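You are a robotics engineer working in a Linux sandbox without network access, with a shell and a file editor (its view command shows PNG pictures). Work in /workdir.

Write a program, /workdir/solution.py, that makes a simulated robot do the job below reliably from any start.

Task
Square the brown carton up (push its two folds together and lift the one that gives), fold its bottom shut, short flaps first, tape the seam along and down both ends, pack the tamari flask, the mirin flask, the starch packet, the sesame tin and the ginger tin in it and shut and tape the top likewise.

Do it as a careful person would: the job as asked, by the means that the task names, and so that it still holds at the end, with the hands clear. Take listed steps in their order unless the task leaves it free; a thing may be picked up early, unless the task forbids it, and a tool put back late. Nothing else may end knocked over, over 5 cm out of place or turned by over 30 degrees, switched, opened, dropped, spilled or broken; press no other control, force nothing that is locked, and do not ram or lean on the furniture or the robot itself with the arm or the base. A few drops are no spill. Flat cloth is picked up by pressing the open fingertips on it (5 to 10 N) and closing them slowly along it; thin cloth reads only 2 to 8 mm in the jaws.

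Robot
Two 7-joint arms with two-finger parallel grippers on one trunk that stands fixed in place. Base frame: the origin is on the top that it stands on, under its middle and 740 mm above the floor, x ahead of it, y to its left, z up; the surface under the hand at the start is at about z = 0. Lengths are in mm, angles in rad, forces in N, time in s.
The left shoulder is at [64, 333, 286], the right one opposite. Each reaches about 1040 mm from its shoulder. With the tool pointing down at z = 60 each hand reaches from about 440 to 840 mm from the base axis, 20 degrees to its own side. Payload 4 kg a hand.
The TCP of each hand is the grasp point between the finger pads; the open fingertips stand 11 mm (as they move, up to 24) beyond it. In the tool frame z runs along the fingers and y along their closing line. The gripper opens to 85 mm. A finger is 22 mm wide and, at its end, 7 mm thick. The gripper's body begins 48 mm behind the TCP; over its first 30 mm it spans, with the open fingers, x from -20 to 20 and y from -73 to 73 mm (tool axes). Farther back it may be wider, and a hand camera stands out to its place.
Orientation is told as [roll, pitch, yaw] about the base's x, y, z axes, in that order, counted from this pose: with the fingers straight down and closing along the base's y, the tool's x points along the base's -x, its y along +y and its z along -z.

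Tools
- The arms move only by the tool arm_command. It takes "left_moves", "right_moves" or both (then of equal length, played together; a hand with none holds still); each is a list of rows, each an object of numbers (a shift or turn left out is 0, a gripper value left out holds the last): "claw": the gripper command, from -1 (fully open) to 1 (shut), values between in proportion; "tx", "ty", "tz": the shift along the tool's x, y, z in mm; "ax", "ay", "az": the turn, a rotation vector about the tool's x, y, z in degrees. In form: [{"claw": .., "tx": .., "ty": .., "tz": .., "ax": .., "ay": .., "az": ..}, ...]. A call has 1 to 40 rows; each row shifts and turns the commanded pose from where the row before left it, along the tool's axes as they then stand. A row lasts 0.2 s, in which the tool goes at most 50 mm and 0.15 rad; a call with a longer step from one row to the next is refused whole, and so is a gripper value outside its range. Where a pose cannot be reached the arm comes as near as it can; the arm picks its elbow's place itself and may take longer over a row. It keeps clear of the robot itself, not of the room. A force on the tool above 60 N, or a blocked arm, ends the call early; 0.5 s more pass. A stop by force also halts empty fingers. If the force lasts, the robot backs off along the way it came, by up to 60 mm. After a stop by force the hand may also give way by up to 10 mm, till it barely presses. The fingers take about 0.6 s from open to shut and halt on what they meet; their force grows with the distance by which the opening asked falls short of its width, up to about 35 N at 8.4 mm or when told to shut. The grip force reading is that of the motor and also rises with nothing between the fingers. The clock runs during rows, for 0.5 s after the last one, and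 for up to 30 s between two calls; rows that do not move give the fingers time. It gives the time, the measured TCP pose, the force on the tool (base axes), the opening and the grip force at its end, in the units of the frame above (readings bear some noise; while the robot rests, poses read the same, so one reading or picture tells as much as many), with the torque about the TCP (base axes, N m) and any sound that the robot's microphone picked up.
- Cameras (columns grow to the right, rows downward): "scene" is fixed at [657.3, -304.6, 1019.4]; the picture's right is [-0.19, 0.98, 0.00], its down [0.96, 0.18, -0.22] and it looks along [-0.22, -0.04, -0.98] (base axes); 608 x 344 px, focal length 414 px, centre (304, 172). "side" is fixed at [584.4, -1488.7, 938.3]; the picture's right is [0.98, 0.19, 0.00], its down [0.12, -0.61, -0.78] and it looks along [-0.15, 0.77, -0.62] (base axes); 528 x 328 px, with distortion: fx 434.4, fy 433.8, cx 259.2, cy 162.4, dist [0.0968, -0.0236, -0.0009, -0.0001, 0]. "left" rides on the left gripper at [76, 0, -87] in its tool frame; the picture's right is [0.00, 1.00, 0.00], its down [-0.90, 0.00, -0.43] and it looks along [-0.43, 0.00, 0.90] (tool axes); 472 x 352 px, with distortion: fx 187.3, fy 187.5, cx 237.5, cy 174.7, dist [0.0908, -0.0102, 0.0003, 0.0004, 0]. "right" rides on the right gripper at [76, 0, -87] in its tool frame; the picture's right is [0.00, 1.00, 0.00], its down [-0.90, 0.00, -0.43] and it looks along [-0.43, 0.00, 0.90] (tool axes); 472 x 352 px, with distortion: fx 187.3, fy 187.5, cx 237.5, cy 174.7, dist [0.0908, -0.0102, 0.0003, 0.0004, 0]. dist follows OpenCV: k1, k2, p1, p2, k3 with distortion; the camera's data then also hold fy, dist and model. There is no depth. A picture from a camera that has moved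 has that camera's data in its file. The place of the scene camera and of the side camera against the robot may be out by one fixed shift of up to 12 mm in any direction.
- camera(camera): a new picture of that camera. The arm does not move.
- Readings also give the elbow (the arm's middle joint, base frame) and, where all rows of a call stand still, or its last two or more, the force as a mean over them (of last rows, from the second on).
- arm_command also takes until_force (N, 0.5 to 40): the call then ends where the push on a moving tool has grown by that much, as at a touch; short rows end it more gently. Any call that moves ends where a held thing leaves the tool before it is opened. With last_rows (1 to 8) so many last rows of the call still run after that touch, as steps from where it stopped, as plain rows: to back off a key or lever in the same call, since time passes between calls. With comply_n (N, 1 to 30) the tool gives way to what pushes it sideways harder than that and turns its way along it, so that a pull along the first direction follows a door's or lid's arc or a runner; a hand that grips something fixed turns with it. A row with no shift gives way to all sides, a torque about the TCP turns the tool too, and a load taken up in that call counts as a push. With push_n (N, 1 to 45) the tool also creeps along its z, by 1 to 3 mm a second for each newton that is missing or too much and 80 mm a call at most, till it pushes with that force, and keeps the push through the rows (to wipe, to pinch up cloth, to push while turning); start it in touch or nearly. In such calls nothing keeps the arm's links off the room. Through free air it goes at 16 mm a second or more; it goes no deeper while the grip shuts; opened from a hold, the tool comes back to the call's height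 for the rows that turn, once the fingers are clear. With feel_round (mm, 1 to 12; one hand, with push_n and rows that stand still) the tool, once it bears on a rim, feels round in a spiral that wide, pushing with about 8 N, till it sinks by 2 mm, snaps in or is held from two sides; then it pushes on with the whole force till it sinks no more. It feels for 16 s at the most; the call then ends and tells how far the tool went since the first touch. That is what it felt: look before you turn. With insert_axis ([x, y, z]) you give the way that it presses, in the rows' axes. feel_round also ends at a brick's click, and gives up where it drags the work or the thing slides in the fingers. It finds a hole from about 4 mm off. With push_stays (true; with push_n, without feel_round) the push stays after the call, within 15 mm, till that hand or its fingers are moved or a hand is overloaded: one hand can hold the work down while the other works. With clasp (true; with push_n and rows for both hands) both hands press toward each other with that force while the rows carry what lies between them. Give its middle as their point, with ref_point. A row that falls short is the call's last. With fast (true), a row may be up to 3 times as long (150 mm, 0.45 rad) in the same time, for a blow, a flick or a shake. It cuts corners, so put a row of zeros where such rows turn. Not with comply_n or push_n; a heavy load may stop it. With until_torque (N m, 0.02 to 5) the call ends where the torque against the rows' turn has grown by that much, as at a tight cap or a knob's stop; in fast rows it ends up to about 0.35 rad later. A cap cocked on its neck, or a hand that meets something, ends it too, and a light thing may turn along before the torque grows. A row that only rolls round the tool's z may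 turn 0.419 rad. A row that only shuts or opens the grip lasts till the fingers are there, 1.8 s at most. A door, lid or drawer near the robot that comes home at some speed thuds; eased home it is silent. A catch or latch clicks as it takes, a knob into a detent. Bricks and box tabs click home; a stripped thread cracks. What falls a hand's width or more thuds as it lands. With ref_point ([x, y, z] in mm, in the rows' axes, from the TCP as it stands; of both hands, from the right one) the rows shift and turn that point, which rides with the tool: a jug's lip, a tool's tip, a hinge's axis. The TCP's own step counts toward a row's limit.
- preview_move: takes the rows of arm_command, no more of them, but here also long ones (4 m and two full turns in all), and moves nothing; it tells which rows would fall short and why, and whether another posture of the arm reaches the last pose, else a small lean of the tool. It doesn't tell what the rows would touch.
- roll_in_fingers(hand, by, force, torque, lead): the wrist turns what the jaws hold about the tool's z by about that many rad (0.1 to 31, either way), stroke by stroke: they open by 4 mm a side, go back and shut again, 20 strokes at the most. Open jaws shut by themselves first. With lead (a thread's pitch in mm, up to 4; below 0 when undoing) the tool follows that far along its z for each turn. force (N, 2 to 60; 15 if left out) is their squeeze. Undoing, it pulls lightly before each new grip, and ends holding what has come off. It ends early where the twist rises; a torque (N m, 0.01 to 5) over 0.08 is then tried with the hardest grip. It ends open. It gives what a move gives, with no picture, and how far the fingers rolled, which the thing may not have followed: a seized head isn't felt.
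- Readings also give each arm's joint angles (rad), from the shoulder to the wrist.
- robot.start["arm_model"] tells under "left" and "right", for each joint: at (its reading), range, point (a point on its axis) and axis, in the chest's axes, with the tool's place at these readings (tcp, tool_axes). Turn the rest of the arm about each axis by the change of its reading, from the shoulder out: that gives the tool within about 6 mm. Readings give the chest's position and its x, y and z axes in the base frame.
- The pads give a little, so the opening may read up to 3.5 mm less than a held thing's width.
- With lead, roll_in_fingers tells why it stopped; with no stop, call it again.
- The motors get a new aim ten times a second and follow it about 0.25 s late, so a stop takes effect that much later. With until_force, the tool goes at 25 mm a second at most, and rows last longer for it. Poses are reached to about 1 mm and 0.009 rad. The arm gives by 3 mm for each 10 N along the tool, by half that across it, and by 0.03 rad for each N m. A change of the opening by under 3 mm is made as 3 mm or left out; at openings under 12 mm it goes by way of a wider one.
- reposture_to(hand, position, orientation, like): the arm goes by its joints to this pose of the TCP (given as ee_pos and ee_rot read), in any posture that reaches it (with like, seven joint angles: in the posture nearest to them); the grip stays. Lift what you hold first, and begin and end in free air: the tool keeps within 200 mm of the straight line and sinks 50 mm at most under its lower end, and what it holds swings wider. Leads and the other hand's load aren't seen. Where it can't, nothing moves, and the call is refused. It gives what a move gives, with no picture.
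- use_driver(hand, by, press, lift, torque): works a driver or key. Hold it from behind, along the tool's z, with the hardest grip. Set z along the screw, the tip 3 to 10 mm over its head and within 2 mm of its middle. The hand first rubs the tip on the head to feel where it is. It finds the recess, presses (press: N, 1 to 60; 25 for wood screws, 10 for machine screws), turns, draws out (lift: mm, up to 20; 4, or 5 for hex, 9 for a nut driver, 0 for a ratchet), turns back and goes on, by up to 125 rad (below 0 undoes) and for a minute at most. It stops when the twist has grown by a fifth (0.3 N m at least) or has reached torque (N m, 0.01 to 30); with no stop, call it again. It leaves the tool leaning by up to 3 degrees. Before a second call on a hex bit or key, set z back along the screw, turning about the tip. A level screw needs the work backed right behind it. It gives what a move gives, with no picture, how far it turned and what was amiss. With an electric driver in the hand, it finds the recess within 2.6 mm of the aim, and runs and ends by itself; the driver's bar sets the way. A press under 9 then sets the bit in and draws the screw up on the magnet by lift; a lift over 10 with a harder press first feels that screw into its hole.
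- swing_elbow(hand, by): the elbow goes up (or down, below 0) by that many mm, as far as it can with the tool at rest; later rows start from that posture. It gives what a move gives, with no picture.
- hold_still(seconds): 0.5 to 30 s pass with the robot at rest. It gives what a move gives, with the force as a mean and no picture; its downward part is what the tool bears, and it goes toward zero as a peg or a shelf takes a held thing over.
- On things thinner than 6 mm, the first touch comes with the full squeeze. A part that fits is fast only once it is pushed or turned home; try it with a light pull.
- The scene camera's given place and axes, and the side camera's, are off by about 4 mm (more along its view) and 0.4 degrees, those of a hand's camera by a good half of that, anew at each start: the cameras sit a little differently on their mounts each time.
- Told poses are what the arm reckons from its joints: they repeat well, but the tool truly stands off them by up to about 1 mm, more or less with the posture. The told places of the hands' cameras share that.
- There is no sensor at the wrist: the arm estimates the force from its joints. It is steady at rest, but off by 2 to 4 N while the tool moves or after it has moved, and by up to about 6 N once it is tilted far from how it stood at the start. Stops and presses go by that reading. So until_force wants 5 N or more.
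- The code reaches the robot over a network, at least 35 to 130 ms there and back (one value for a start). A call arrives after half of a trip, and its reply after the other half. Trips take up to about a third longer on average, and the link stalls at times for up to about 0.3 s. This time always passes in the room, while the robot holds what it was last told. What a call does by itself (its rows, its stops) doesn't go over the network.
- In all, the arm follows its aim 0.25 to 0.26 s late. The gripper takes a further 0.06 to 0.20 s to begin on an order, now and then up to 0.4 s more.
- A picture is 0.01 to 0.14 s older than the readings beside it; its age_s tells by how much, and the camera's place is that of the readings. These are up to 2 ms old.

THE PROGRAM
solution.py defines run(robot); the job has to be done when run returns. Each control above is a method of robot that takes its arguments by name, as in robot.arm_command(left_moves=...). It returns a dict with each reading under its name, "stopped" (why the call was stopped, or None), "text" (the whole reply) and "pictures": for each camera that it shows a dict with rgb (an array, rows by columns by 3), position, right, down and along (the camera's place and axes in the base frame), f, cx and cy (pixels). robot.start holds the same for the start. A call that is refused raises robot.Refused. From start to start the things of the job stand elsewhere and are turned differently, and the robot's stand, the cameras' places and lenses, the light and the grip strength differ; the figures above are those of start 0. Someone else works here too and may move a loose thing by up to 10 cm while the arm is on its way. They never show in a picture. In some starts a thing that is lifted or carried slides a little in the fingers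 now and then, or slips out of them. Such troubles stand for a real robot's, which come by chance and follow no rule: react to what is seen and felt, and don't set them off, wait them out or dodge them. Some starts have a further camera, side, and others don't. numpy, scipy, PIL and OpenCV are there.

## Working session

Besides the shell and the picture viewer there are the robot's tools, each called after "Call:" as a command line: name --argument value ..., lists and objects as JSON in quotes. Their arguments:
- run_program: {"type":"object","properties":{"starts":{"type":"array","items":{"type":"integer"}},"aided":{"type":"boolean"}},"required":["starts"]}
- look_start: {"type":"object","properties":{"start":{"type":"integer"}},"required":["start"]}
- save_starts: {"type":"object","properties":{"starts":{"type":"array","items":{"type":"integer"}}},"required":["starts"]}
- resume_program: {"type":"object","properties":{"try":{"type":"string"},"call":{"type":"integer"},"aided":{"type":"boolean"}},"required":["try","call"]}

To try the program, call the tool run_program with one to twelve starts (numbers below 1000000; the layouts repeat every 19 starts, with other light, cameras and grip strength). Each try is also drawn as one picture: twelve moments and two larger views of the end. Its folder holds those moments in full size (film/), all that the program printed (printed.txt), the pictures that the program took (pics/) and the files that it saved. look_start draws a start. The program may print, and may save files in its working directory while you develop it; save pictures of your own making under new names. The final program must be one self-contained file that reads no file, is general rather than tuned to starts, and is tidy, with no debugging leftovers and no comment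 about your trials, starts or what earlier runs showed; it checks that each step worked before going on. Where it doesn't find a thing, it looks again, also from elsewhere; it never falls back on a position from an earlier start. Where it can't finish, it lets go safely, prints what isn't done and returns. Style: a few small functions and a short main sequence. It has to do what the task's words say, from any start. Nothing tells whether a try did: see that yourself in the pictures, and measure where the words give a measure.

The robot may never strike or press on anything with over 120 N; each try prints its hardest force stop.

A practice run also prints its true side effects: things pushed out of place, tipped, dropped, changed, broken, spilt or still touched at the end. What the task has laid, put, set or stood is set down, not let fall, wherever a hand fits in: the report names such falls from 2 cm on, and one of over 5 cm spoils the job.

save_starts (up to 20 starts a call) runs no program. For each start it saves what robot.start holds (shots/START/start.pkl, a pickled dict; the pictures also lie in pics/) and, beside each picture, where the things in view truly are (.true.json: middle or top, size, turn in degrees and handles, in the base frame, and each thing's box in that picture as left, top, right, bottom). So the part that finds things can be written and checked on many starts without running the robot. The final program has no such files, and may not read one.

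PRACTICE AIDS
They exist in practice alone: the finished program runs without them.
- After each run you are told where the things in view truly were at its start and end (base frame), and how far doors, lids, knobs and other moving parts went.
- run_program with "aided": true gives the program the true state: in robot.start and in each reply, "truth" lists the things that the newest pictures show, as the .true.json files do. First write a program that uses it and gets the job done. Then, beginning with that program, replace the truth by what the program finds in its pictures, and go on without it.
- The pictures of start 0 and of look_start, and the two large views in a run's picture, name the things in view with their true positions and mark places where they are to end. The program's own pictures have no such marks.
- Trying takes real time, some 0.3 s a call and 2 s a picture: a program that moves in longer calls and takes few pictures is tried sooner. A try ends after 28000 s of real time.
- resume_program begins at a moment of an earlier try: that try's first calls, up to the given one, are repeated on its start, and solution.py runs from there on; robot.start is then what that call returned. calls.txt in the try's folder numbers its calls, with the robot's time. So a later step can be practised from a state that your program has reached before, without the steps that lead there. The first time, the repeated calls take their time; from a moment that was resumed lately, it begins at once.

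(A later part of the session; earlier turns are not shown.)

```bash
cd /workdir; cat src/b_vision.py; cat src/c_steps.py
```

```text
# ---------------------------------------------------------------- seeing

Box = namedtuple('Box', 'frame flaps')


class View:
    def __init__(self, picture, camera, jaws):
        self.picture = picture


# ---------------------------------------------------------------- finding things

OPENING, WORK, LANDING = spot(230, 225, 105), spot(250, 145, 120), spot(265, 160, 85)
LOOKOUT = {L: watch([130, 340, 430], [235, 150, 90], -Z, 10),
           R: watch([430, 60, 430], [235, 150, 90], -Z, 10)}
SURVEYS = [watch([x, y, 470], [x, y + 20, 0], Y, 15) for x, y in ((740, -50), (560, -50), (900, -70))]
REST = shift(-30, 270, 400) @ lean(0, 0, 90)


def survey(bot, names):
    """Where these things lie on the table."""
    found = {}
    bot.grip(R, 85)
    for station in SURVEYS:
        bot.travel(R, station)
        views = [bot.look(R), bot.look('scene')]
        found = {**search_table(views, [name for name in names if name not in found]), **found}
        if len(found) == len(names):
            return found
    raise Trouble('cannot find the ' + ', the '.join(name for name in names if name not in found))


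def close_in(bot, name, frame, hover):
    """Bring the right hand to hover(frame) until its camera finds the thing where it is expected."""
    for _ in range(4):
        bot.travel(R, hover(frame))
        seen = locate(bot.look(R), name, frame)
        if seen is not None and near(seen, frame, 15, 10):
            return seen
        frame = survey(bot, [name])[name] if seen is None else seen
    raise Trouble(f'cannot make out the {name} from close by')


def find_box(bot, expected, top, flaps, hands=(R, L)):
    """The standing carton and the angles of its upper flaps, seen by the hands that are free."""
    for rise in (0, 70):
        for hand in hands:
            bot.grip(hand, 85)
            bot.travel(hand, raised(LOOKOUT[hand], rise))
        box = locate_box([bot.look(hand) for hand in hands], expected, top, flaps)
        if box:
            return box
    raise Trouble('cannot find the standing carton')


# ---------------------------------------------------------------- squaring up
# The flat carton's frame lies under its middle, y pointing from the bottom flaps to the top flaps.
# The standing carton's frame lies under its middle, x along the seam.

UPSIDE_DOWN, UPRIGHT = 169, 100  # heights of the standing carton's upper folds


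def pinch(hinge, along=0, slope=0):
    """The tool pose that pinches a flap; the hinge's y axis runs out along the flap."""
    return hinge @ shift(along, 55, 0) @ turn(Z, slope) @ aim(0, -Y, x=X)


def lying_flap(flat, angle):
    """Hinge of the flat carton's upper long bottom flap."""
    return flat @ shift(70, -48, 11) @ turn(X, 180 - angle)


def standing_flap(frame, side, corner, angle):
    """Hinge of a long bottom flap when the carton stands on its top flaps, opened to a corner angle."""
    middle = side * (70 * np.array([cos(corner), sin(corner), 0]) + 2 * Y) + UPSIDE_DOWN * Z
    return frame @ shift(middle) @ turn(Z, 90 - 90 * side) @ turn(X, 90 - angle)


def raise_flap(bot):
    """Hold the flat carton down with one finger and bend a bottom flap up with the other."""
    def straddle(flat, roll, width, press):
        for x in (60, 35, 10, -10):
            def tool(roll):
                return flat @ shift(x, -41, 13 - press) @ turn(X, -roll) @ aim([0, -width / 2, tip(width)], -Z, x=X)
            if reaches(R, raised(tool(-5), 60), tool(55), backed(tool(55), 30)) or x < 0:
                return tool(roll)

    def hover(flat):
        return toward_shoulder(raised(straddle(flat, -5, 85, 0), 150))

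    flat = close_in(bot, 'carton', survey(bot, ['carton'])['carton'], hover)
    bot.go(R, [straddle(flat, -5, 85, -5), straddle(flat, -5, 85, 6)], step=20)
    bot.go(R, straddle(flat, -5, 78, 6), 74, wait=2)
    for roll, squeeze, width, press in ((12, 74, 77, 8), (25, 70, 75, 9), (40, 66, 72, 8), (55, 62, 68, 6)):
        end = straddle(flat, roll, width, press)
        bot.go(R, [blend(bot.goal[R], end, .5), end], squeeze, swing=4)
    bot.go(R, straddle(flat, 55, 85, -3), 85, wait=3)
    bot.go(R, [backed(bot.goal[R], 30), hover(flat)])
    return close_in(bot, 'carton', flat, hover)


def toward_shoulder(tool):
    """The pose, drawn in toward the right shoulder as far as the arm's reach asks."""
    wrist = limbs(R, tool)[1]
    return shift(-unit(wrist) * max(0, np.linalg.norm(wrist) - 715)) @ tool


def take_carton(bot, flat):
    """Pinch the raised flap; gives the hand's pose against the flap's hinge."""
    def steps(angle, along, slope):
        grasp = pinch(lying_flap(flat, angle), along, slope)
        return backed(grasp, 45), grasp

    choices = [(angle, along, slope) for angle in (30, 40, 50, 62)
               for slope in (0, 15, 28) for along in (0, -40, -75)]
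    choice = next((c for c in choices if reaches(R, *steps(*c))), None)
    check(choice, 'the carton lies out of reach')
    before, grasp = steps(*choice)
    bot.grip(R, min(85, 144 * sin(choice[0] - 26) + 18))
    bot.travel(R, toward_shoulder(raised(before, 70)))
    bot.go(R, before)
    bot.go(R, grasp, step=15)
    bot.grip(R, 0)
    check(2 < bot.width(R) < 6, 'the flap is not between the fingers')
    bot.carrying = 'carton'
    return pinch(np.eye(4), *choice[1:])


def stand_carton(bot, grasp):
    """Carry the flat carton over the goods and stand it on its top flaps in front of both arms."""
    hinge = standing_flap(OPENING, -1, 2, 28)
    way = [spot(x, y, yaw, 255) @ turn(X, 90) @ grasp
           for x, y, yaw in ((680, -120, -10), (490, 20, -35), (330, 150, -65))]
    lying = bot.goal[R] @ inv(grasp)
    hanging = aim([*lying[:2, 3], 255], np.cross(lying[:3, 0], Z), y=Z)
    bot.go(R, [toward_shoulder(pose(blend(lying, hanging, rise)[:3, 3], blend(lying, hanging, share)[:3, :3]) @ grasp)
               for rise, share in ((.15, .05), (.6, .4), (1, 1))])
    for tool in (*way, raised(hinge @ grasp, 60)):
        bot.travel(R, tool)
    bot.go(R, hinge @ grasp, step=15)
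    check(bot.width(R) > 2, 'the carton slipped out of the fingers')
    bot.carrying = None
    bot.grip(R, 13)
    bot.go(R, pinch(hinge), step=10, swing=4)
    bot.grip(R, 0)
    check(2 < bot.width(R) < 6, 'the flap is not between the fingers')


def unfold(bot):
    """Bring the two folds together until the corners are overbent, so that they stay square."""
    def hands(stations):
        return ([pinch(standing_flap(frame, 1, corner, 3), -70) for frame, corner in stations],
                [pinch(standing_flap(frame, -1, corner, 28)) for frame, corner in stations])

    grasp = pinch(standing_flap(OPENING, 1, 2, 0), -70)
    bot.grip(L, 20)
    bot.travel(L, raised(grasp, 60))
    bot.go(L, grasp, step=15)
    bot.grip(L, 0)
    check(2 < bot.width(L) < 6, 'the second flap is not between the fingers')
    bot.move(*hands([(OPENING, corner) for corner in np.linspace(2, 135, 20)]), step=10, wait=10)
    bot.move(*hands([(OPENING, corner) for corner in np.linspace(135, 90, 8)]), step=10)
    bot.move(*hands([(raised(blend(OPENING, WORK, share), 4 * sin(180 * share)), 90)
                     for share in np.linspace(0, 1, 6)]), step=10)
    bot.grip_both(20, 20)
    bot.move(backed(bot.goal[L], 70), backed(bot.goal[R], 70), step=20)


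def square_up(bot):
    bot.go(L, pose([240, 220, 380], bot.goal[L][:3, :3]))
    bot.travel(L, REST)
    stand_carton(bot, take_carton(bot, raise_flap(bot)))
    unfold(bot)
    return find_box(bot, WORK, UPSIDE_DOWN, (0, 0, 0, -26))


# ---------------------------------------------------------------- folding the flaps
# Flap angles count inward from upright and are listed for the sides +x, -x, +y and -y.

HOLDING = slant(302, 26, 180)  # the left hand's attitude on the shut flaps


def fold_short_flaps(bot, box, top):
    """Overbend both short flaps at once, so that they stay nearly shut and the carton in place."""
    path = ((-28, 91, 0), (-28, 48, 0), (10, 46, .3), (35, 28, .7), (50, 1, 1), (52, -37, 1), (50, 1, 1), (50, 101, 1))
    left, right = ([touch(box.frame, lean(x * share, y * share, spin), [side * (102 - inward), 0, top + z], 0 * Z)
                    for inward, z, share in path] for side, x, y, spin in ((1, 0, 25, 0), (-1, -8, -20, 180)))
    bot.grip_both(0, 0)
    bot.travel(R, right[0])
    bot.travel(L, left[0], swivel=15)
    bot.move(left[1:5], right[1:5], step=12, wait=2)
    bot.move(left[5], right[5], step=8, wait=10)
    bot.move(left[6:], right[6:], step=20)
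    box = find_box(bot, box.frame, top, (70, 70, *box.flaps[2:]))
    check(min(box.flaps[:2]) > 45, 'a short flap did not fold')
    return box


def on_flap(frame, top, side, attitude, x, angle, radius, off=0):
    """Fingertips against the outside of a long flap, at a radius from its fold."""
    normal = np.array([0, side * cos(angle), sin(angle)])
    point = np.array([x, side * (72 - radius * sin(angle)), top - 2 + radius * cos(angle)])
    return touch(frame, attitude, point + (2 + off) * normal, normal)


def fold_long_flaps(bot, box, top):
    """Fold the long flaps over the short ones, and leave the left hand holding both down."""
    def left(angle, radius, off=0):
        return on_flap(box.frame, top, 1, HOLDING, -30, angle, radius, off)

    def right(angle, radius, off=0):
        return on_flap(box.frame, top, -1, slant(38, 33), 25, angle, radius, off)

    def on_short_flaps(z):
        return touch(box.frame, slant(90, 15), [0, -38, top + z], width=85)

    first, second = box.flaps[2:]
    bot.grip_both(0, 85)
    bot.travel(L, left(first, 105, 4))
    bot.travel(R, on_short_flaps(100))
    bot.move([left(first, 60, 12)] * 2, [on_short_flaps(23), on_short_flaps(-14)], step=20)
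    bot.go(L, [left(angle, 55 - angle / 6) for angle in np.linspace(first, 30, 6)], step=8, wait=2)
    bot.go(L, [left(angle, 55 - angle / 6) for angle in range(40, 91, 10)] + [left(90, 40, -4)], step=12, wait=2)
    bot.go(R, [on_short_flaps(18), on_short_flaps(100)], 85, step=20)
    bot.go(R, right(second, 105, 14), 0)
    sweep = [right(angle, 52 - angle / 20) for angle in np.linspace(second, 90, 12)]
    bot.go(R, [right(second, 55, 12), *sweep, right(90, 47, -4)], step=12, wait=2)
    bot.go(L, touch(box.frame, HOLDING, [-55, 0, top + 1], width=65), 65, step=8, wait=2)
    bot.go(L, touch(box.frame, HOLDING, [-55, 0, top - 5], width=65), step=8, wait=2)
    bot.go(R, touch(box.frame, slant(38, 33), [40, -45, top + 110]))
    box = find_box(bot, box.frame, top, (90, 90, 90, 90), hands=[R])
    check(min(box.flaps[2:]) > 75, 'a long flap is not shut')
    return box


# ---------------------------------------------------------------- taping
# The gun's frame lies in its middle, x from the handle to the roller, z along the roll's axle.

ROLLER = np.array([142, -50.5, 0])
GUN_GRASP = shift(-55, -17, -3.5) @ turn(Y, -39) @ DOWN
GUN_AT_HAND = spot(950, -25, 90, 29)
GUN_AIRBORNE = spot(800, -20, 90, 200) @ GUN_GRASP
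TAIL = 46  # how far the tape runs down each end


def slide_gun(bot, gun, goal):
    """Press two fingertips on the roll and slide the gun over the table."""
    def on_roll(frame, z):
        return touch(frame, slant(-90, np.clip((frame[0, 3] - 930) / 5, 15, 52)), [38, -12, 25 + z], width=70)

    gun = close_in(bot, 'tape gun', gun, lambda frame: toward_shoulder(on_roll(frame, 130)))
    bot.go(R, on_roll(gun, 15), 70)
    bot.go(R, on_roll(gun, -4), step=6, wait=2)
    bot.go(R, [on_roll(blend(gun, goal, share), -4) for share in np.linspace(0, 1, 16)], step=15, wait=2)
    bot.go(R, toward_shoulder(on_roll(goal, 130)), 85)
    seen = locate(bot.look(R), 'tape gun', goal)
    check(seen is not None and near(seen, goal, 25, 15), 'the tape gun did not slide into place')
    return seen


def fetch_gun(bot):
    """Take the gun by its handle; gives the place that it was taken from."""
    gun = survey(bot, ['tape gun'])['tape gun']
    if bot.gun_home is None:
        bot.gun_home = gun
    if not reaches(R, gun @ GUN_GRASP, backed(gun @ GUN_GRASP, 60)):
        gun = slide_gun(bot, gun, GUN_AT_HAND)
    gun = close_in(bot, 'tape gun', gun, lambda frame: toward_shoulder(raised(backed(frame @ GUN_GRASP, 60), 70)))
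    bot.go(R, backed(gun @ GUN_GRASP, 60), 55)
    bot.go(R, gun @ GUN_GRASP, step=10)
    bot.grip(R, 0)
    check(18 < bot.width(R) < 27, 'the handle of the tape gun is not between the fingers')
    bot.carrying = 'tape gun'
    bot.go(R, raised(bot.goal[R], 20), step=10)
    bot.go(R, GUN_AIRBORNE)
    return gun


def stow_gun(bot, gun):
    over_goods = pose([520, 40, 300], blend(bot.goal[R], GUN_AIRBORNE, .4)[:3, :3])
    bot.go(R, [over_goods, GUN_AIRBORNE])
    grasp = gun @ gun_grasp(bot.look(R), bot.tool(R))
    bot.go(R, raised(grasp, 25))
    bot.go(R, grasp, step=5)
    bot.carrying = None
    bot.grip(R, 55)
    bot.go(R, [backed(grasp, 60), toward_shoulder(raised(backed(grasp, 60), 120))])


def run_tape(bot, frame, top):
    """Roll the tape up the far end, along the seam and down the near end, and cut it off."""
    def tool(x, z, slope):
        """The roller's middle at x and z from the middle of the top, the handle raised by slope."""
        return frame @ shift(x, 0, top + z) @ turn(Y, slope) @ aim(0, -Y, x=X) @ shift(-ROLLER) @ grasp

    def roll(*stations, step=5, **options):
        path = []
        for a, b in zip(stations, stations[1:]):
            count = int(max(np.hypot(b[0] - a[0], b[1] - a[1]) / step, abs(b[2] - a[2]) / 2)) + 1
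            path += [tool(*station) for station in np.linspace(a, b, count + 1)[1:]]
        bot.go(R, path, **options)

    def hold(x, y, z):
        return touch(frame, HOLDING, [x, y, top + z], width=85)

    grasp = GUN_GRASP
    ready = tool(125, 60, 80)
    bot.go(R, [pose([420, 120, 380], blend(bot.goal[R], ready, .7)[:3, :3]), ready])
    grasp = gun_grasp(bot.look(R), bot.tool(R))
    roll((125, 60, 80), (127, 30, 82), (127, -TAIL, 82), step=20)
    roll((127, -TAIL, 82), (101, -TAIL, 82), step=3, wait=2)
    roll((101, -TAIL, 82), (101, -5, 82), (98, 3, 82), (60, 2, 80))
    bot.go(L, [hold(-55, 0, 30), hold(40, 105, 70)], 85)
    roll((60, 2, 80), (-15, -1, 55), (-90, -4, 30.5))
    bot.go(L, [hold(45, 0, 30), hold(45, 0, -6)], step=15)
    roll((-90, -4, 30.5), (-105, -3, 30), (-112, -3, 30), (-117, -8, 30), (-117, -16, 30), step=3)
    press = dict(push_n=7, insert_axis=(frame[:3, 0] @ bot.goal[R][:3, :3]).tolist())
    bot.go(R, bot.goal[R], wait=4, **press)
    bot.go(R, raised(bot.goal[R], 16 - TAIL), step=4, **press)
    x, _, z = at(inv(frame) @ bot.goal[R] @ inv(grasp), ROLLER) - top * Z
    roll((x, z, 30), (x, z, 54))
    roll((x, z, 54), (x - 40, z, 54), (-170, 60, 50), step=20)
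    bot.go(L, hold(45, 40, 150), 85)


def seal(bot, box, top):
    """Fold the upper flaps, short ones first, and tape the seam."""
    box = fold_long_flaps(bot, fold_short_flaps(bot, box, top), top)
    gun = fetch_gun(bot)
    run_tape(bot, box.frame, top)
    stow_gun(bot, gun)
    box = find_box(bot, box.frame, top, (90, 90, 90, 90))
    bot.travel(R, box.frame @ watch([-205, -80, top + 130], [-100, 0, top - 30], -Z, 15))
    check(is_taped([bot.look(hand) for hand in HANDS], box, top), 'the tape does not hold the seam')
    return box


def return_gun(bot):
    gun = survey(bot, ['tape gun'])['tape gun']
    if not near(gun, bot.gun_home, 20, 15):
        slide_gun(bot, gun, bot.gun_home)


# ---------------------------------------------------------------- turning over and packing

Good = namedtuple('Good', 'size slot attitude')
GOODS = {'tamari flask': Good((108, 33, 33), (72, -8, 8), lean(-25, 0, 90)),
         'mirin flask': Good((108, 33, 33), (31, -8, 8), lean(0, 0, 90)),
         'starch packet': Good((75, 45, 36), (-63, -8, 8), lean(25, 0, 90)),
         'sesame tin': Good((45, 45, 38), (-19, 33, 4), lean(0, -20, 0)),
         'ginger tin': Good((43, 43, 40), (-19, -33, 4), lean(0, 20, 0))}
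BACK_OF_TABLE = shift(800, 190, 0) @ turn(X, -27) @ shift(0, 50, 0), (720, 100, 300)


def turn_over(bot, box):
    """Clasp the carton between the left fingertips and the open right hand, and roll it over them."""
    def hands(middle, left_lean, right_lean, roll, off):
        edge = np.sign(90 - right_lean) * 10 * (1 - sin(right_lean))
        return (touch(middle, lean(-20, left_lean, 90), [0, 74 + off, -10 * sin(left_lean)], Y),
                touch(middle @ turn(Y, roll), lean(0, -right_lean, 90), [0, -74 - off, edge], -Y, 60))

    def follow(*stations, off=-4, **options):
        path = [stations[0]]
        for a, b in zip(stations, stations[1:]):
            change = np.subtract(b[1:], a[1:])
            count = int(max(gap(a[0], b[0])[0] / 25, *np.abs(change) / 5)) + 1
            path += [(blend(a[0], b[0], share), *a[1:] + share * change) for share in np.linspace(0, 1, count + 1)[1:]]
        bot.move(*zip(*[hands(*station, off) for station in path]), **options)

    start, aloft, end = raised(box.frame, 89), spot(295, 110, 68, 205), raised(LANDING, 80)
    bot.grip_both(0, 60)
    for hand, tool, height in zip(HANDS, hands(start, 20, 17, 0, 15), (110, 150)):
        bot.travel(hand, raised(tool, height))
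    follow((start, 20, 17, 0), off=15)
    follow((start, 20, 17, 0), step=4, wait=2)
    follow((start, 20, 17, 0), (raised(start, 60), 20, 17, 0), (blend(raised(start, 110), aloft, .7), 22, 30, 0),
           (aloft, 34, 65, 25))
    follow((aloft, 34, 65, 25), (aloft, 34, 90, 90), (aloft, 34, 115, 155))
    follow((aloft, 34, 115, 155), (blend(aloft, end, .3), 26, 140, 180), (raised(end, 15), 20, 155, 180))
    follow((end, 20, 155, 180), step=4, wait=1)
    follow((end, 20, 155, 180), off=20, step=10)
    follow((raised(end, 130), 20, 155, 180), off=20)
    return find_box(bot, LANDING, UPRIGHT, (0, 0, 0, 0))


def shove(bot, box, goal, top=UPRIGHT):
    """Slide the open carton over the table by its short flaps."""
    def hands(frame, z):
        return [touch(frame, lean(0, 0, 180 + 90 * side), [102 * side, 0, top + z]) for side in (1, -1)]

    if near(box.frame, goal, 12, 4):
        return box
    bot.grip_both(40, 40)
    for hand, tool in zip((R, L), hands(box.frame, 100)[::-1]):
        bot.travel(hand, tool)
    bot.move(*hands(box.frame, 30), step=20)
    bot.grip_both(0, 0)
    bot.move(*zip(*[hands(blend(box.frame, goal, share), 32) for share in np.linspace(0, 1, 8)]), step=12, wait=2)
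    bot.move(*hands(goal, 30), {L: 25, R: 25}, wait=2)
    bot.move(*hands(goal, 100))
    return find_box(bot, goal, top, box.flaps)


def bend_long_flaps(bot, path, **options):
    """Lead the fingertips of both hands along mirrored paths at the long flaps."""
    left, right = ([touch(frame, lean(-12 * (side > 0), 11 * side, 90 + 90 * side), point * [1, side, 1], normal * [1, side, 1])
                    for frame, point, normal in path] for side in (1, -1))
    bot.grip_both(0, 0)
    bot.travel(R, right[0])
    bot.travel(L, left[0])
    bot.move(left[1:-2], right[1:-2], step=12, wait=5)
    bot.move(left[-2:], right[-2:], step=20)


def splay(bot, box):
    """Bend the long flaps outward, out of the packing hand's way."""
    def inside(angle, radius, off=2):
        normal = np.array([0, -cos(angle), sin(angle)])
        return box.frame, np.array([0, 72 + radius * sin(angle), 98 + radius * cos(angle)]) + off * normal, normal

    angles = [*range(0, 106, 7), 105, 105, 105, *range(91, 48, -14)]
    bend_long_flaps(bot, [inside(0, 110, 8), inside(0, 52, 8), *[inside(a, 52) for a in angles],
                          inside(35, 52), inside(35, 130)])
    box = find_box(bot, box.frame, UPRIGHT, (*box.flaps[:2], -54, -54))
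    check(max(box.flaps[2:]) < -35, 'the long flaps did not stay open')
    return box


def unsplay(bot, box):
    """Stand the long flaps up again."""
    def outside(angle, off=0, up=0):
        return box.frame, np.array([0, 74 + 72 * sin(angle) + off, 80 + 72 * cos(angle) + up]), Y

    bend_long_flaps(bot, [outside(62, 14, 90), outside(62, 14), *[outside(a) for a in np.linspace(62, 0, 10)],
                          outside(0, 15), outside(0, 15, 60)])
    return find_box(bot, box.frame, UPRIGHT, (*box.flaps[:2], -16, -16))


def choose_grasp(name, frame, blocks):
    """The most upright grasp across a good that the arm reaches and that keeps clear of the blocks."""
    length, width, height = GOODS[name].size
    choices = []
    for yaw in range(0, 360, 180 if length > width else 30):
        for pitch in (0, 8, -8, 16, -16, 24, -24, 32, -32):
            tool = backed(frame @ spot(0, 0, yaw, height - 18) @ turn(Y, pitch) @ DOWN, tip(width))
            if reaches(R, tool, backed(tool, 50), raised(tool, 110)):
                room = clearance(R, tool, width + 20, blocks)
                choices.append((abs(pitch) / 8 + max(0, 10 - room) / 3 + abs(posture(R, tool)[6]) / 10, tool))
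    check(choices, f'the {name} lies out of reach')
    return min(choices, key=lambda choice: choice[0])[1]


def pick(bot, name, things, box):
    blocks = [(frame, GOODS[other].size) for other, frame in things.items() if other != name]
    blocks += [(box.frame, (218, 282, 150)), BACK_OF_TABLE]
    width = GOODS[name].size[1]
    frame = close_in(bot, name, things[name], lambda f: raised(choose_grasp(name, f, blocks), 110))
    grasp = choose_grasp(name, frame, blocks)
    bot.go(R, backed(grasp, 50), width + 20)
    bot.go(R, grasp, step=15)
    bot.grip(R, 0)
    check(abs(bot.width(R) - width) < 6, f'the {name} is not between the fingers')
    bot.carrying = name
    bot.go(R, raised(grasp, 210))


def put(bot, name, box):
    """Lower the good onto its slot, the hand leaning away from the nearest wall."""
    def tool(frame):
        slope = gap(pose(0), aim(0, -attitude[:3, 2], x=X))[1]
        middle = np.add(slot, [0, 0, height / 2 * cos(slope) + width / 2 * sin(slope)])
        return backed(frame @ shift(middle) @ attitude, height / 2 - 18 + tip(width))

    (_, width, height), slot, attitude = GOODS[name]
    bot.travel(R, backed(tool(box.frame), 215))
    box = locate_box([bot.look(hand) for hand in HANDS], box.frame, UPRIGHT, box.flaps) or box
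    check(bot.width(R) > width - 6, f'the {name} slipped out of the fingers')
    bot.go(R, [backed(tool(box.frame), 200), backed(tool(box.frame), 25)], step=25)
    bot.go(R, tool(box.frame), step=5, wait=2)
    bot.carrying = None
    bot.grip(R, width + 7)
    bot.go(R, backed(bot.goal[R], 30), step=8)
    bot.go(R, backed(bot.goal[R], 170))
    check(is_inside(bot.look(R), name, box), f'the {name} is not in the carton')
    return box


def pack(bot, box):
    things = survey(bot, list(GOODS))
    nearest = min(frame[0, 3] for frame in things.values())
    box = splay(bot, shove(bot, box, spot(np.clip(nearest - 210, 185, 265), 175, 85)))
    bot.travel(L, REST)
    for name in GOODS:
        things = survey(bot, list(things))
        pick(bot, name, things, box)
        box = put(bot, name, box)
        del things[name]
    return shove(bot, unsplay(bot, find_box(bot, box.frame, UPRIGHT, box.flaps)), WORK)


def run(robot):
    bot = Bot(robot)
    bot.gun_home = None
    box = square_up(bot)
    box = seal(bot, box, UPSIDE_DOWN)
    box = turn_over(bot, box)
    box = pack(bot, box)
    seal(bot, box, UPRIGHT)
    return_gun(bot)
```

```bash
cd /workdir; cat dev.py; cat ed.py; cat solution.py; cat util.py
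```

```text
"""logging, and the true state in place of chosen seeing functions"""
import sys, pickle, os, numpy as np, cv2, traceback
import prog as P
from prog import *
import util
np.set_printoptions(precision=1,suppress=True,linewidth=250)
WATCH={}; N=[0]; LOG=[None]; BOT=[None]
def log(*a):
    print(*a,file=LOG[0],flush=True)
def where():
    f=[l for l in traceback.extract_stack() if l.filename.endswith('prog.py') and l.name not in ('call','move','go','grip','grip_both','travel','look','run','<listcomp>','attempt','roll','follow')]
    return f'{f[-1].name}:{f[-1].lineno}' if f else ''
def xyy(F): return None if F is None else np.array([F[0,3],F[1,3],np.degrees(np.arctan2(F[1,0],F[0,0]))])
def tframe(t,name):
    if name=='carton':
        c=t.get('brown carton inside')
        return c and BASE@spot(*c['top'][:2],c['yaw'])@shift(70,42,0)
    c=t.get('red tape gun' if name=='tape gun' else name)
    return c and BASE@spot(*c['centre'][:2],c['yaw'],29 if name=='tape gun' else 0)
def merged(views):
    t={}
    for v in views: t.update(v.truth)
    return t
def tbox(t,expected,top,flaps):
    c=t.get('brown carton inside')
    if not c: return None
    y0=xyy(expected)[2]; F=spot(*at(BASE,c['top'])[:2],y0+(c['yaw']+45-y0+90)%180-90); a=list(flaps); known=[0]*4
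    for n,v in t.items():
        if n.endswith('flap'):
            p=at(inv(F)@BASE,v['pivot'])
            if p[2]>top-20: i=(0 if p[0]>0 else 1) if abs(p[0])>80 else (2 if p[1]>0 else 3); a[i]=v['now']; known[i]=1
    b=Box(F,tuple(a)); tbox.known=known; return b
def rough_gun(p):
    im=util.rect(p,inv(BASE),850,1300,-250,250,res=2,z=54).astype(float); b,g,r=im.transpose(2,0,1)
    m=((r>1.45*g)&(abs(g-b)<.22*r)&(r>90)).astype(np.uint8); d=cv2.distanceTransform(m,cv2.DIST_L2,3); i,j=np.unravel_index(d.argmax(),d.shape)
    return spot(850+2*j+10,250-2*i-38,90,29)
def t_search_table(views,names):
    t=merged(views); o={n:tframe(t,n) for n in names}
    if 'tape gun' in names and o['tape gun'] is None: o['tape gun']=rough_gun(views[0].picture)
    return {n:f for n,f in o.items() if f is not None}
def t_locate(view,name,frame):
    f=tframe(view.truth,name)
    if f is not None and name in GOODS and abs((xyy(f)[2]-xyy(frame)[2]+180)%360-180)>90: f=f@turn(Z,180)
    return f
def t_locate_box(views,expected,top,flaps): return tbox(merged(views),expected,top,flaps)
def gun_hand(x,z,a): return shift(x,-17,z)@turn(Y,-a)@DOWN
def t_gun_grasp(view,tool):
    t=view.truth.get('red tape gun')
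    if not t: return GUN_GRASP
    c,k=at(inv(tool)@BASE,[t['centre'],t['handles'][0]]); d=c-k; a=np.degrees(np.arctan2(d[2],d[0])); e=-at(gun_hand(0,0,a),c); return gun_hand(e[0],e[2],a)
def t_is_taped(*a): return True
def t_is_inside(*a): return True
def brief(r):
    if isinstance(r,dict): return {k:brief(v) for k,v in r.items()}
    if isinstance(r,Box): return f'{xyy(r.frame)} {np.round(r.flaps)}'
    if isinstance(r,np.ndarray) and r.shape==(4,4): return f'{xyy(r)}' if abs(r[2,2]-1)<1e-6 else f'{r[:3,3]} a{np.degrees(np.arctan2(r[0,2],-r[2,2])):.1f}'
    return r
def carton(t):
    c=t.get('brown carton')
    return '' if not c else f"[{at(BASE,c['centre'])} yaw {c['yaw']+45} tilt {c['tilt']} "+' '.join(''.join(w[0] for w in n.split()[2:])+'=%.0f'%v['now'] for n,v in sorted(t.items()) if 'now' in v and 'carton' in n)+']'
SEE=('search_table','locate','locate_box','gun_grasp','is_taped','is_inside')
def plain(a):
    if isinstance(a,P.View): return dict(picture=a.picture,truth=a.truth,camera=a.name,width=a.jaws)
    if isinstance(a,Box): return dict(box=tuple(a))
    return [plain(x) for x in a] if isinstance(a,list) else a
def install(truthful=SEE):
    if hasattr(P,'_orig'): return
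    P._orig=1; LOG[0]=open('log.txt','w'); os.makedirs('see',exist_ok=True)
    call=Bot.call
    def logged(s,control,**k):
        BOT[0]=s; w=where()
        try: r=call(s,control,**k)
        except Trouble as e: log(w,'TROUBLE',e); raise
        hs=[h for h in HANDS if h+'_moves' in k or k.get('hand')==h]; st=s.state; N[0]+=1
        log(f"#{N[0]} {st['t']:.0f}s {w}",*[f"{h[0].upper()}{s.tool(h)[:3,3].round()} e{gap(s.tool(h),s.goal[h])[0]:.0f} F{s.force(h)} w{s.width(h):.1f}" for h in hs],*[l for l in st['text'].split('\n') if l.startswith('heard')],r or '')
        if r: print(f"#{N[0]}",w,r)
        if w.split(':')[0] in WATCH and control=='arm_command':
            v=s.look(WATCH[w.split(':')[0]]); cv2.imwrite(f'w{N[0]-1:03d}.png',v.picture['rgb'][:,:,::-1]); log('        ',carton(v.truth))
        pickle.dump({k:v for k,v in st.items() if k!='pictures'},open('end.state','wb'))
        return r
    Bot.call=logged
    def look(s,camera):
        r=s.robot.camera(camera=camera); N[0]+=1; v=P.View(r['pictures'][camera],camera,s.width(camera) if camera in HANDS else None)
        v.picture=r['pictures'][camera]; v.truth={t['name']:t for t in r.get('truth',[])}; v.name=camera; v.jaws=s.width(camera) if camera in HANDS else None; return v
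    Bot.look=look
    def wrap(name):
        own=getattr(P,name,None); true=globals()['t_'+name]
        def f(*a):
            w=where(); views=a[0] if isinstance(a[0],list) else [a[0]]; t=merged(views)
            r=(true if name in truthful else own)(*a)
            pickle.dump(dict(fn=name,where=w,args=[plain(x) for x in a],result=plain(r)),open(f'see/{N[0]:03d}_{name}.pkl','wb'))
            log(f'   #{N[0]} {w} {name}',a[1] if name in ('locate','is_inside') else '',brief(r),('TRUE',brief(true(*a))) if t and name not in truthful and not name.startswith('is_') else '',carton(t) if name in ('locate_box','is_taped') or (name=='locate' and a[1]=='carton') else '')
            if name=='is_inside': log('      ',[(n[:3],at(inv(a[2].frame)@BASE,t[n]['centre']).round().tolist(),t[n].get('tilt')) for n in GOODS if n in t and t[n]['centre'][2]<100 and np.abs(at(inv(a[2].frame)@BASE,t[n]['centre'])).max()<110])
            return r
        setattr(P,name,f)
    for n in SEE: wrap(n)
def go(robot,main=None,truthful=SEE):
    install(truthful)
    try: (main or P.run)(robot); print('done')
    except Trouble as e: w=[f'{l.name}:{l.lineno}' for l in traceback.extract_tb(e.__traceback__) if l.filename.endswith('prog.py')]; print('TROUBLE',e,w); log('TROUBLE',e,w)
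"""ed.sub(file, old, new): exact single replacement"""
def sub(f,*pairs):
    p=f'/workdir/src/{f}.py'; s=open(p).read()
    for old,new in zip(pairs[::2],pairs[1::2]):
        assert s.count(old)==1,(s.count(old),old); s=s.replace(old,new)
    open(p,'w').write(s)
    open('/workdir/prog.py','w').write(''.join(open(f'/workdir/src/{n}.py').read() for n in ('a_base','b_vision','c_steps')))
import sys; sys.path.insert(0,'/workdir')
import dev
from prog import *
import prog as P
def main(robot):
    bot=Bot(robot); top=169
    box=find_box(bot,WORK,169,(70,70,0,-26)); F=box.frame
    def st(tag):
        v=bot.look('side'); cv2.imwrite(f'w{tag}.png',v.picture['rgb'][:,:,::-1]); print(tag,bot.force(L)@F[:3,:3],bot.force(R)@F[:3,:3],dev.carton(v.truth))
    l=lambda a,r,off=0:on_flap(F,top,1,HOLDING,0,a,r,off)
    r_=lambda a,r,off=0:on_flap(F,top,-1,slant(38,33),0,a,r,off)
    bot.grip_both(0,0); bot.travel(L,l(-3,105,4)); bot.travel(R,r_(-28,105,14))
    bot.move(l(-3,60,10),r_(-28,60,10),step=20); bot.move(l(-3,60),r_(-28,60),step=20,wait=2); st('a')
    bot.move([l(-3,60)]*4,[r_(a,60) for a in (-20,-14,-8,-3)],step=8,wait=2); st('b')
    for a in (5,12,20,30):
        bot.move(l(a,60-a/4),r_(a,60-a/4),step=4,wait=2); st(str(a))
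def run(robot): dev.go(robot,main)
import pickle, json, cv2, numpy as np
def start(s): return pickle.load(open(f'/workdir/shots/{s}/start.pkl','rb'))
def truth(s):
    T={}
    for c in ('scene','side','left','right'):
        try:
            for t in json.load(open(f'/workdir/shots/{s}/pics/000_{c}.true.json'))['things']: T[t['name']]=t
        except FileNotFoundError: pass
    return T
def project(p,P):
    P=np.asarray(P,float)-np.asarray(p['position'])
    z=P@np.asarray(p['along']); z=np.where(z<1,np.nan,z)
    x=P@np.asarray(p['right'])/z; y=P@np.asarray(p['down'])/z
    if 'dist' in p:
        k1,k2,p1,p2,k3=p['dist']; r=x*x+y*y
        bad=r>4
        g=1+k1*r+k2*r*r+k3*r**3
        x,y=x*g+2*p1*x*y+p2*(r+2*x*x), y*g+p1*(r+2*y*y)+2*p2*x*y
        x=np.where(bad,np.nan,x)
    return np.stack([p['f']*x+p['cx'],p.get('fy',p['f'])*y+p['cy']],-1)
def ortho(p,x0,x1,y0,y1,z=0,res=2):
    xs=np.arange(x1,x0,-res); ys=np.arange(y1,y0,-res)
    X,Y=np.meshgrid(xs,ys,indexing='ij')
    uv=np.nan_to_num(project(p,np.stack([X,Y,np.full_like(X,z)],-1)),nan=-10).astype(np.float32)
    return cv2.remap(p['rgb'],uv[...,0],uv[...,1],cv2.INTER_CUBIC)
def loadpic(path):
    p=json.load(open(path.replace('.png','.json'))); p['rgb']=cv2.imread(path)[:,:,::-1].copy(); return p
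def rect(p,T,x0,x1,y0,y1,res=1,z=0):
    """plane z of frame T, x to the right, y up"""
    xs=np.arange(x0,x1,res); ys=np.arange(y1,y0,-res)
    Xg,Yg=np.meshgrid(xs,ys)
    P=np.stack([Xg,Yg,np.full_like(Xg,z,dtype=float)],-1)@T[:3,:3].T+T[:3,3]
    uv=np.nan_to_num(project(p,P),nan=-10).astype(np.float32)
    return cv2.remap(p['rgb'],uv[...,0],uv[...,1],cv2.INTER_CUBIC)[:,:,::-1].copy()
def grid(im,x0,x1,y0,y1,res,step=20):
    o=im.copy()
    for x in np.arange(np.ceil(x0/step)*step,x1,step):
        c=int(round((x-x0)/res)); cv2.line(o,(c,0),(c,im.shape[0]),(0,255,0),1)
    for y in np.arange(np.ceil(y0/step)*step,y1,step):
        r=int(round((y1-y)/res)); cv2.line(o,(0,r),(im.shape[1],r),(0,255,0),1)
    im=cv2.addWeighted(im,.7,o,.3,0)
    for x in np.arange(np.ceil(x0/step)*step,x1,step): cv2.putText(im,'%d'%x,(int((x-x0)/res),10),0,.35,(255,0,0),1)
    for y in np.arange(np.ceil(y0/step)*step,y1,step): cv2.putText(im,'%d'%y,(0,int((y1-y)/res)),0,.35,(255,0,0),1)
    return im
def pk(path): return pickle.load(open(path,'rb'))
def ray(p,uv):
    uv=np.asarray(uv,float).reshape(-1,1,2); K=np.array([[p['f'],0,p['cx']],[0,p.get('fy',p['f']),p['cy']],[0,0,1]])
    n=cv2.undistortPoints(uv,K,np.array(p.get('dist',[0]*5),float))[:,0]
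    return n[:,:1]*np.asarray(p['right'])+n[:,1:]*np.asarray(p['down'])+np.asarray(p['along'])
def onz(p,uv,z):
    d=ray(p,uv); o=np.asarray(p['position']); return o+d*((z-o[2])/d[:,2:])
```

```bash
cd /workdir; grep -n "def " steps.py; sed -n '/def long_flaps/,/^def [a-k]/p' steps.py | head -120; ls runs/058_start11 runs/057_start11; cat runs/057_start11/log.txt | cut -c1-220
```

```text
3:def upright(F): return F@shift(0,0,121)@turn(Z,180)@turn(X,-90)
6:def st(b,tag,F=WORK,cam='side'): b.show(tag,F=F); b.pic(cam,tag); b.carton(F)
7:def raise_flap(b):
9:    def straddle(a,w,press): return C@shift(60,-40,13-press)@turn(X,-a)@aim([0,-w/2,tip(w)],-Z,x=X)
18:def carry(b):
26:def square(b):
30:def overbent(b):
35:def poke(F,x,y,z,spin,lx=0,ly=0,w=0):
38:def short_flaps(b,F,z0):
46:def press(F,x,y,z,psi,lean,w,cam=1):
49:def must(ok):
51:def tilt(psi,lean,cam=1): return turn(Z,psi)@turn(Y,-lean)@aim([0,0,0],-Z,x=cam*X)
52:def touch(F,O,P,n=Z,w=0):
55:def onflap(F,O,side,z0,x,a,r,off=0):
58:def long_flaps(b,F,z0,a0=-29):
71:def fetch_gun(b):
79:def to_tape(b,F,top,H):
84:    def __init__(s,b,F,top,H,now): s.b,s.F,s.top,s.H,s.now=b,F,top,H,np.array(now,float)
85:    def __call__(s,*p,step=5,**kw):
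91:    def say(s,tag=''):
94:def stow_gun(b):
98:def ori(lx,ly,spin): return turn(X,-ly)@turn(Y,lx)@aim([0,0,0],-Z,x=[np.cos(np.radians(spin)),np.sin(np.radians(spin)),0])
99:def Cf(u,v,z,y): return TABLE@shift(u,v,z)@turn(Z,y)
101:def flip(b,F,sq=4):
103:    def P(C,ly,beta,roll,off):
106:    def go(*k,**kw):
120:def watch(eye,target):
124:def box_frame(b,near,order=(L,R)):
132:def shove(b,F,G):
138:def splay_pose(F,side,a,r,face,off=0):
141:def splay(b,F):
146:def unsplay(b,F,a0=62):
147:    def P(a,off=0,up=0):
154:def grasp_for(b,name,things,F):
167:def put(b,F,name,x,y,floor,spin,lean,slide=0):
174:def pack(b,F):
186:def short_flaps(b,F,z0):
193:def long_flaps(b,F,z0,af,ab):
205:def tape(b,F,top,H):
216:def inspect(b,F,top,tag=''):
def long_flaps(b,F,z0,a0=-29):
    OL=tilt(245,35,-1); OH=tilt(300,25,-1); OR=tilt(40,35,1)
    Rh=lambda z: touch(F,tilt(90,18),[0,-35-max(0,z-20)*.4,z0+z],w=85)
    b.move(shift(F[:3,1]*60)@b.cmd[L],shift(F[:3,1]*-80)@b.cmd[R],claw={R:85}); glide(b,L,onflap(F,OL,1,z0,0,0,110,20)); glide(b,R,Rh(90),85)
    must(b.move([onflap(F,OL,1,z0,0,0,62,15)]*2,[Rh(25),Rh(-28)],step=20)); st(b,'l0')
    must(b.go(L,[onflap(F,OL,1,z0,0,a,62-a/4) for a in range(0,31,10)],step=8,wait=2)); st(b,'l1')
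    must(b.go(L,[onflap(F,OL,1,z0,0,a,62-a/4) for a in range(40,91,10)],step=12,wait=2)); st(b,'l2')
    must(b.go(R,[Rh(20),Rh(90)],step=20)); b.go(R,onflap(F,OR,-1,z0,20,a0,120,40),0)
    must(b.go(L,[onflap(F,blend(OL,OH,s),1,z0,-40*s,90,40) for s in (.25,.5,.75,1)]+[onflap(F,OH,1,z0,-40,90,40,-6)],step=8,wait=2)); st(b,'l3')
    must(b.go(R,[onflap(F,OR,-1,z0,20,a0,55,15)]+[onflap(F,OR,-1,z0,20,a,52-a/20) for a in np.linspace(a0,90,12)]+[onflap(F,OR,-1,z0,35,90,47,-3)],step=12,wait=2)); st(b,'l4')
    b.go(L,touch(F,OH,[-55,0,z0+2],w=65),65,step=8,wait=2); st(b,'l5')
    b.go(L,touch(F,OH,[-55,0,z0-3],w=65),step=8,wait=2); b.go(R,touch(F,OR,[40,-45,z0+80])); st(b,'l6')
GH=gun_hand(-55,-3.5,39)
def fetch_gun(b):
def long_flaps(b,F,z0,af,ab):
    OH=tilt(302,26,-1); OR=tilt(38,33,1)
    Rh=lambda z: touch(F,tilt(90,15),[0,-38,z0+z],w=85)
    b.move(shift(F[:3,1]*60)@b.cmd[L],shift(F[:3,1]*-60)@b.cmd[R],claw={R:85}); goto(b,L,onflap(F,OH,1,z0,-30,af,105,0)); goto(b,R,Rh(100),85)
    must(b.move([onflap(F,OH,1,z0,-30,af,60,12)]*2,[Rh(25),Rh(-12)],step=20)); st(b,'l0')
    must(b.go(L,[onflap(F,OH,1,z0,-30,a,55-a/6) for a in np.linspace(af,30,6)],step=8,wait=2)); st(b,'l1')
    must(b.go(L,[onflap(F,OH,1,z0,-30,a,55-a/6) for a in range(40,91,10)]+[onflap(F,OH,1,z0,-30,90,40,-4)],step=12,wait=2)); st(b,'l2')
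    must(b.go(R,[Rh(20),Rh(100)],step=20)); b.go(R,onflap(F,OR,-1,z0,20,ab,105,14),0); st(b,'l3')
    must(b.go(R,[onflap(F,OR,-1,z0,20,ab,55,12)]+[onflap(F,OR,-1,z0,25,a,52-a/20) for a in np.linspace(ab,90,12)]+[onflap(F,OR,-1,z0,25,90,47,-4)],step=12,wait=2)); st(b,'l4')
    b.go(L,touch(F,OH,[-55,0,z0+3],w=65),65,step=8,wait=2); st(b,'l5')
    b.go(L,touch(F,OH,[-55,0,z0-3],w=65),step=8,wait=2); b.go(R,touch(F,OR,[40,-45,z0+80])); st(b,'l6')

def tape(b,F,top,H):
    OH=tilt(302,26,-1); r=Roll(b,F,top,H,(125,60,80))
    r((127,30,82),(127,-65,82),step=20); r((100,-65,82),step=3,wait=2); r.say('wall'); r((100,-5,82),(98,4,82),(60,4,80)); r.say('top'); st(b,'t1')
    b.go(L,[touch(F,OH,[-55,0,top+30],w=85),touch(F,OH,[40,105,top+70],w=85)],85); st(b,'t2')
    r((-15,1,55)); r.say(); r((-90,-2,30.5)); r.say('near')
    b.go(L,[touch(F,OH,[45,0,top+30],w=85),touch(F,OH,[45,0,top-6],w=85)],step=15); st(b,'t3')
    r((-105,-2,30),(-112,-3,30),(-117,-8,30),(-117,-16,30),step=3); r.say('round')
    ax=(b.cmd[R][:3,:3].T@F[:3,0]).tolist(); b.go(R,b.cmd[R],wait=4,push_n=7,insert_axis=ax); r.say('push')
    b.go(R,shift(0,0,-44)@b.cmd[R],step=4,push_n=7,insert_axis=ax); r.say('down'); st(b,'t4')
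    c=at(inv(F)@b.cmd[R]@inv(H),ROLLER); r.now=np.array([c[0],c[2]-top,30]); r((c[0],c[2]-top,54)); r.say('cut')
    r((c[0]-40,c[2]-top,54),(-170,60,50),step=20); st(b,'t5')
def inspect(b,F,top,tag=''):
runs/057_start11:
calls.txt
end.state
film
film.png
log.txt
pics
printed.txt
see
solution.py
w007.png
w011.png
w013.png
w015.png
w023.png
w027.png
w029.png
w031.png
w033.png
w035.png
w037.png
w039.png
w041.png
w043.png

runs/058_start11:
calls.txt
end.state
film
film.png
log.txt
pics
printed.txt
see
solution.py
w12.png
w20.png
w30.png
w5.png
wa.png
wb.png
#1 108s find_box:327 R[341. 101. 368.] e0 F[-0.6  2.1 -0.4] w85.1 
#2 109s find_box:328 R[341. 101. 368.] e1 F[-0.7  1.8 -0.4] w85.1 
#3 110s find_box:327 L[177. 254. 369.] e0 F[ 0.6 -1.5 -0.1] w85.1 
#4 111s find_box:328 L[177. 254. 369.] e0 F[ 0.7 -1.4 -0.1] w85.1 
   #6 find_box:329 locate_box  [248.9 145.7 120. ] [  0.   0.  -1. -28.]  [[186.  109.6 119. ] yaw -60.0 tilt 90 bbf=-28 bw=90 fbf=-1 lbf=0 ltf=0 lw=90 rbf=0 rtf=-0 rw=90]
#7 113s fold_short_flaps:467 L[177. 254. 369.] e0 F[-0.2  0.4 -0.8] w0.0 R[341. 101. 368.] e1 F[-0.6  1.8 -0.4] w0.0 
         [[186.  109.6 119. ] yaw -60.0 tilt 90 bbf=-28 bw=90 fbf=-1 lbf=0 ltf=0 lw=90 rbf=0 rtf=-0 rw=90]
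#9 117s fold_short_flaps:468 R[314.  33. 284.] e0 F[-0.1  1.7  1.4] w0.0 
#10 120s fold_short_flaps:469 L[183. 258. 283.] e1 F[ 0.8 -0.5 -0.9] w0.0 
#11 124s fold_short_flaps:470 L[215. 185. 194.] e3 F[2.4 2.  6.2] w0.0 R[283. 101. 193.] e1 F[-1.1 -1.3  4.6] w0.0 
         [[182.4 108.9 119. ] yaw -60.0 tilt 90 bbf=-28 bw=92 fbf=-16 lbf=84 ltf=0 lw=88 rbf=85 rtf=-0 rw=88]
#13 128s fold_short_flaps:471 L[218. 183. 157.] e4 F[4.4 1.7 6.7] w0.0 R[282. 104. 157.] e3 F[-1.1 -0.5 11. ] w0.0 
         [[173.2 102.5 118. ] yaw -58.0 tilt 90 bbf=-50 bw=93 fbf=-9 lbf=126 ltf=0 lw=87 rbf=127 rtf=-0 rw=87]
#15 130s fold_short_flaps:472 L[214. 187. 292.] e1 F[ 1.3 -0.7  0. ] w0.0 R[284. 101. 292.] e1 F[ 0.2  0.8 -1.2] w0.0 
         [[176.1  96.9 119. ] yaw -54.0 tilt 90 bbf=-28 bw=93 fbf=-3 lbf=70 ltf=0 lw=87 rbf=70 rtf=-0 rw=87]
#17 131s find_box:327 R[284. 101. 292.] e1 F[ 0.1  0.6 -1.2] w85.1 
#18 134s find_box:328 R[341. 100. 369.] e1 F[-0.4 -0.5 -1.9] w85.1 
#19 135s find_box:327 L[214. 187. 292.] e1 F[ 1.1 -0.2 -0.1] w85.1 
#20 140s find_box:328 L[177. 254. 370.] e1 F[ 0.4  0.2 -0.8] w85.1 
   #22 find_box:329 locate_box  [234.8 138.6 126. ] [ 70.  70.  -3. -28.]  [[176.1  96.9 119. ] yaw -54.0 tilt 90 bbf=-28 bw=93 fbf=-3 lbf=70 ltf=0 lw=87 rbf=70 rtf=-0 rw=87]
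#23 142s fold_long_flaps:497 L[177. 254. 369.] e0 F[ 0.6  0.1 -0.6] w0.0 R[341. 100. 369.] e1 F[-0.3 -0.4 -1.9] w85.1 
         [[176.1  96.9 119. ] yaw -54.0 tilt 90 bbf=-28 bw=93 fbf=-3 lbf=70 ltf=0 lw=87 rbf=70 rtf=-0 rw=87]
#25 151s fold_long_flaps:498 L[171.  49. 292.] e1 F[ 0.7 -0.3 -1.3] w0.0 
#26 163s fold_long_flaps:499 R[267. 162. 282.] e1 F[ 0.8  1.  -0.5] w85.1 
#27 165s fold_long_flaps:500 L[167.  46. 247.] e0 F[ 0.  -0.7 -1.3] w0.0 R[268. 163. 168.] e1 F[-1.2  2.3  3.8] w85.1 
         [[176.1  96.9 119. ] yaw -54.0 tilt 90 bbf=-28 btf=-0 bw=93 fbf=-3 lbf=102 ltf=0 lw=87 rbf=99 rw=87]
#29 167s fold_long_flaps:501 L[204.  71. 237.] e2 F[-2.6 -4.   1.2] w0.0 
         [[195.9 102.5 120. ] yaw -50.0 tilt 90 bbf=-28 btf=5 bw=93 fbf=8 ftf=1 lbf=101 lw=87 rbf=99 rw=87]
#31 170s fold_long_flaps:502 L[222.  86. 191.] e1 F[-1.1 -0.7  0.4] w0.0 
         [[222. 116. 119.] yaw -43.0 tilt 90 bbf=-28 btf=4 bw=93 fbf=2 ftf=-0 lbf=100 lw=87 rbf=100 rw=87]
#33 172s fold_long_flaps:503 R[268. 162. 281.] e0 F[-1.1  1.1 -1.5] w85.1 
         [[222.  117.4 119. ] yaw -43.0 tilt 90 bbf=-27 bw=93 fbf=1 ftf=-0 lbf=74 lw=87 rbf=70 rtf=-0 rw=87]
#35 174s fold_long_flaps:504 R[350. 241. 267.] e1 F[-1.2 -0.2  1.4] w0.0 
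         [[222.  117.4 119. ] yaw -43.0 tilt 90 bbf=-27 bw=93 fbf=1 ftf=-0 lbf=74 lw=87 rbf=70 rtf=-0 rw=87]
#37 179s fold_long_flaps:506 R[253. 170. 191.] e0 F[ 0.2 -0.2  2.3] w0.0 
         [[219.2 118.8 119. ] yaw -43.0 tilt 90 bbf=-28 bw=93 fbf=1 ftf=-0 lbf=81 ltf=0 lw=87 rbf=70 rw=87]
#39 181s fold_long_flaps:507 L[265.  87. 190.] e1 F[ 0.1 -0.6 -2. ] w64.7 
         [[237.6 128.7 119. ] yaw -26.0 tilt 87 bbf=-27 bw=93 fbf=-3 ftf=-0 lbf=76 ltf=0 lw=87 rbf=70 rw=87]
#41 183s fold_long_flaps:508 L[265.  87. 184.] e1 F[ 0.2  1.1 -1. ] w64.7 
         [[237.6 128.7 119. ] yaw -27.0 tilt 87 bbf=-27 bw=93 fbf=-3 ftf=-0 lbf=76 ltf=0 lw=87 rbf=70 rw=87]
#43 184s fold_long_flaps:509 R[261. 194. 305.] e1 F[ 0.1  0.2 -0.8] w0.0 
         [[236.9 129.4 119. ] yaw -29.0 tilt 90 bbf=-27 bw=93 fbf=-2 ftf=-0 lbf=76 lw=87 rbf=70 rtf=-0 rw=87]
#45 185s find_box:327 R[261. 194. 304.] e1 F[ 0.1  0.2 -0.5] w85.1 
#46 196s find_box:328 R[341. 101. 369.] e0 F[-1.2  1.2 -1.2] w85.1 
   #47 find_box:329 locate_box  [271.5 192.3 151. ] [ 76.  70.  -2. -27.]  [[236.9 129.4 119. ] yaw -29.0 tilt 90 bbf=-27 bw=93 fbf=-2 ftf=-0 lbf=76 lw=87 rbf=70 rtf=-0 rw=87]
TROUBLE a long flap is not shut ['fold_long_flaps:511', 'check:23']
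```

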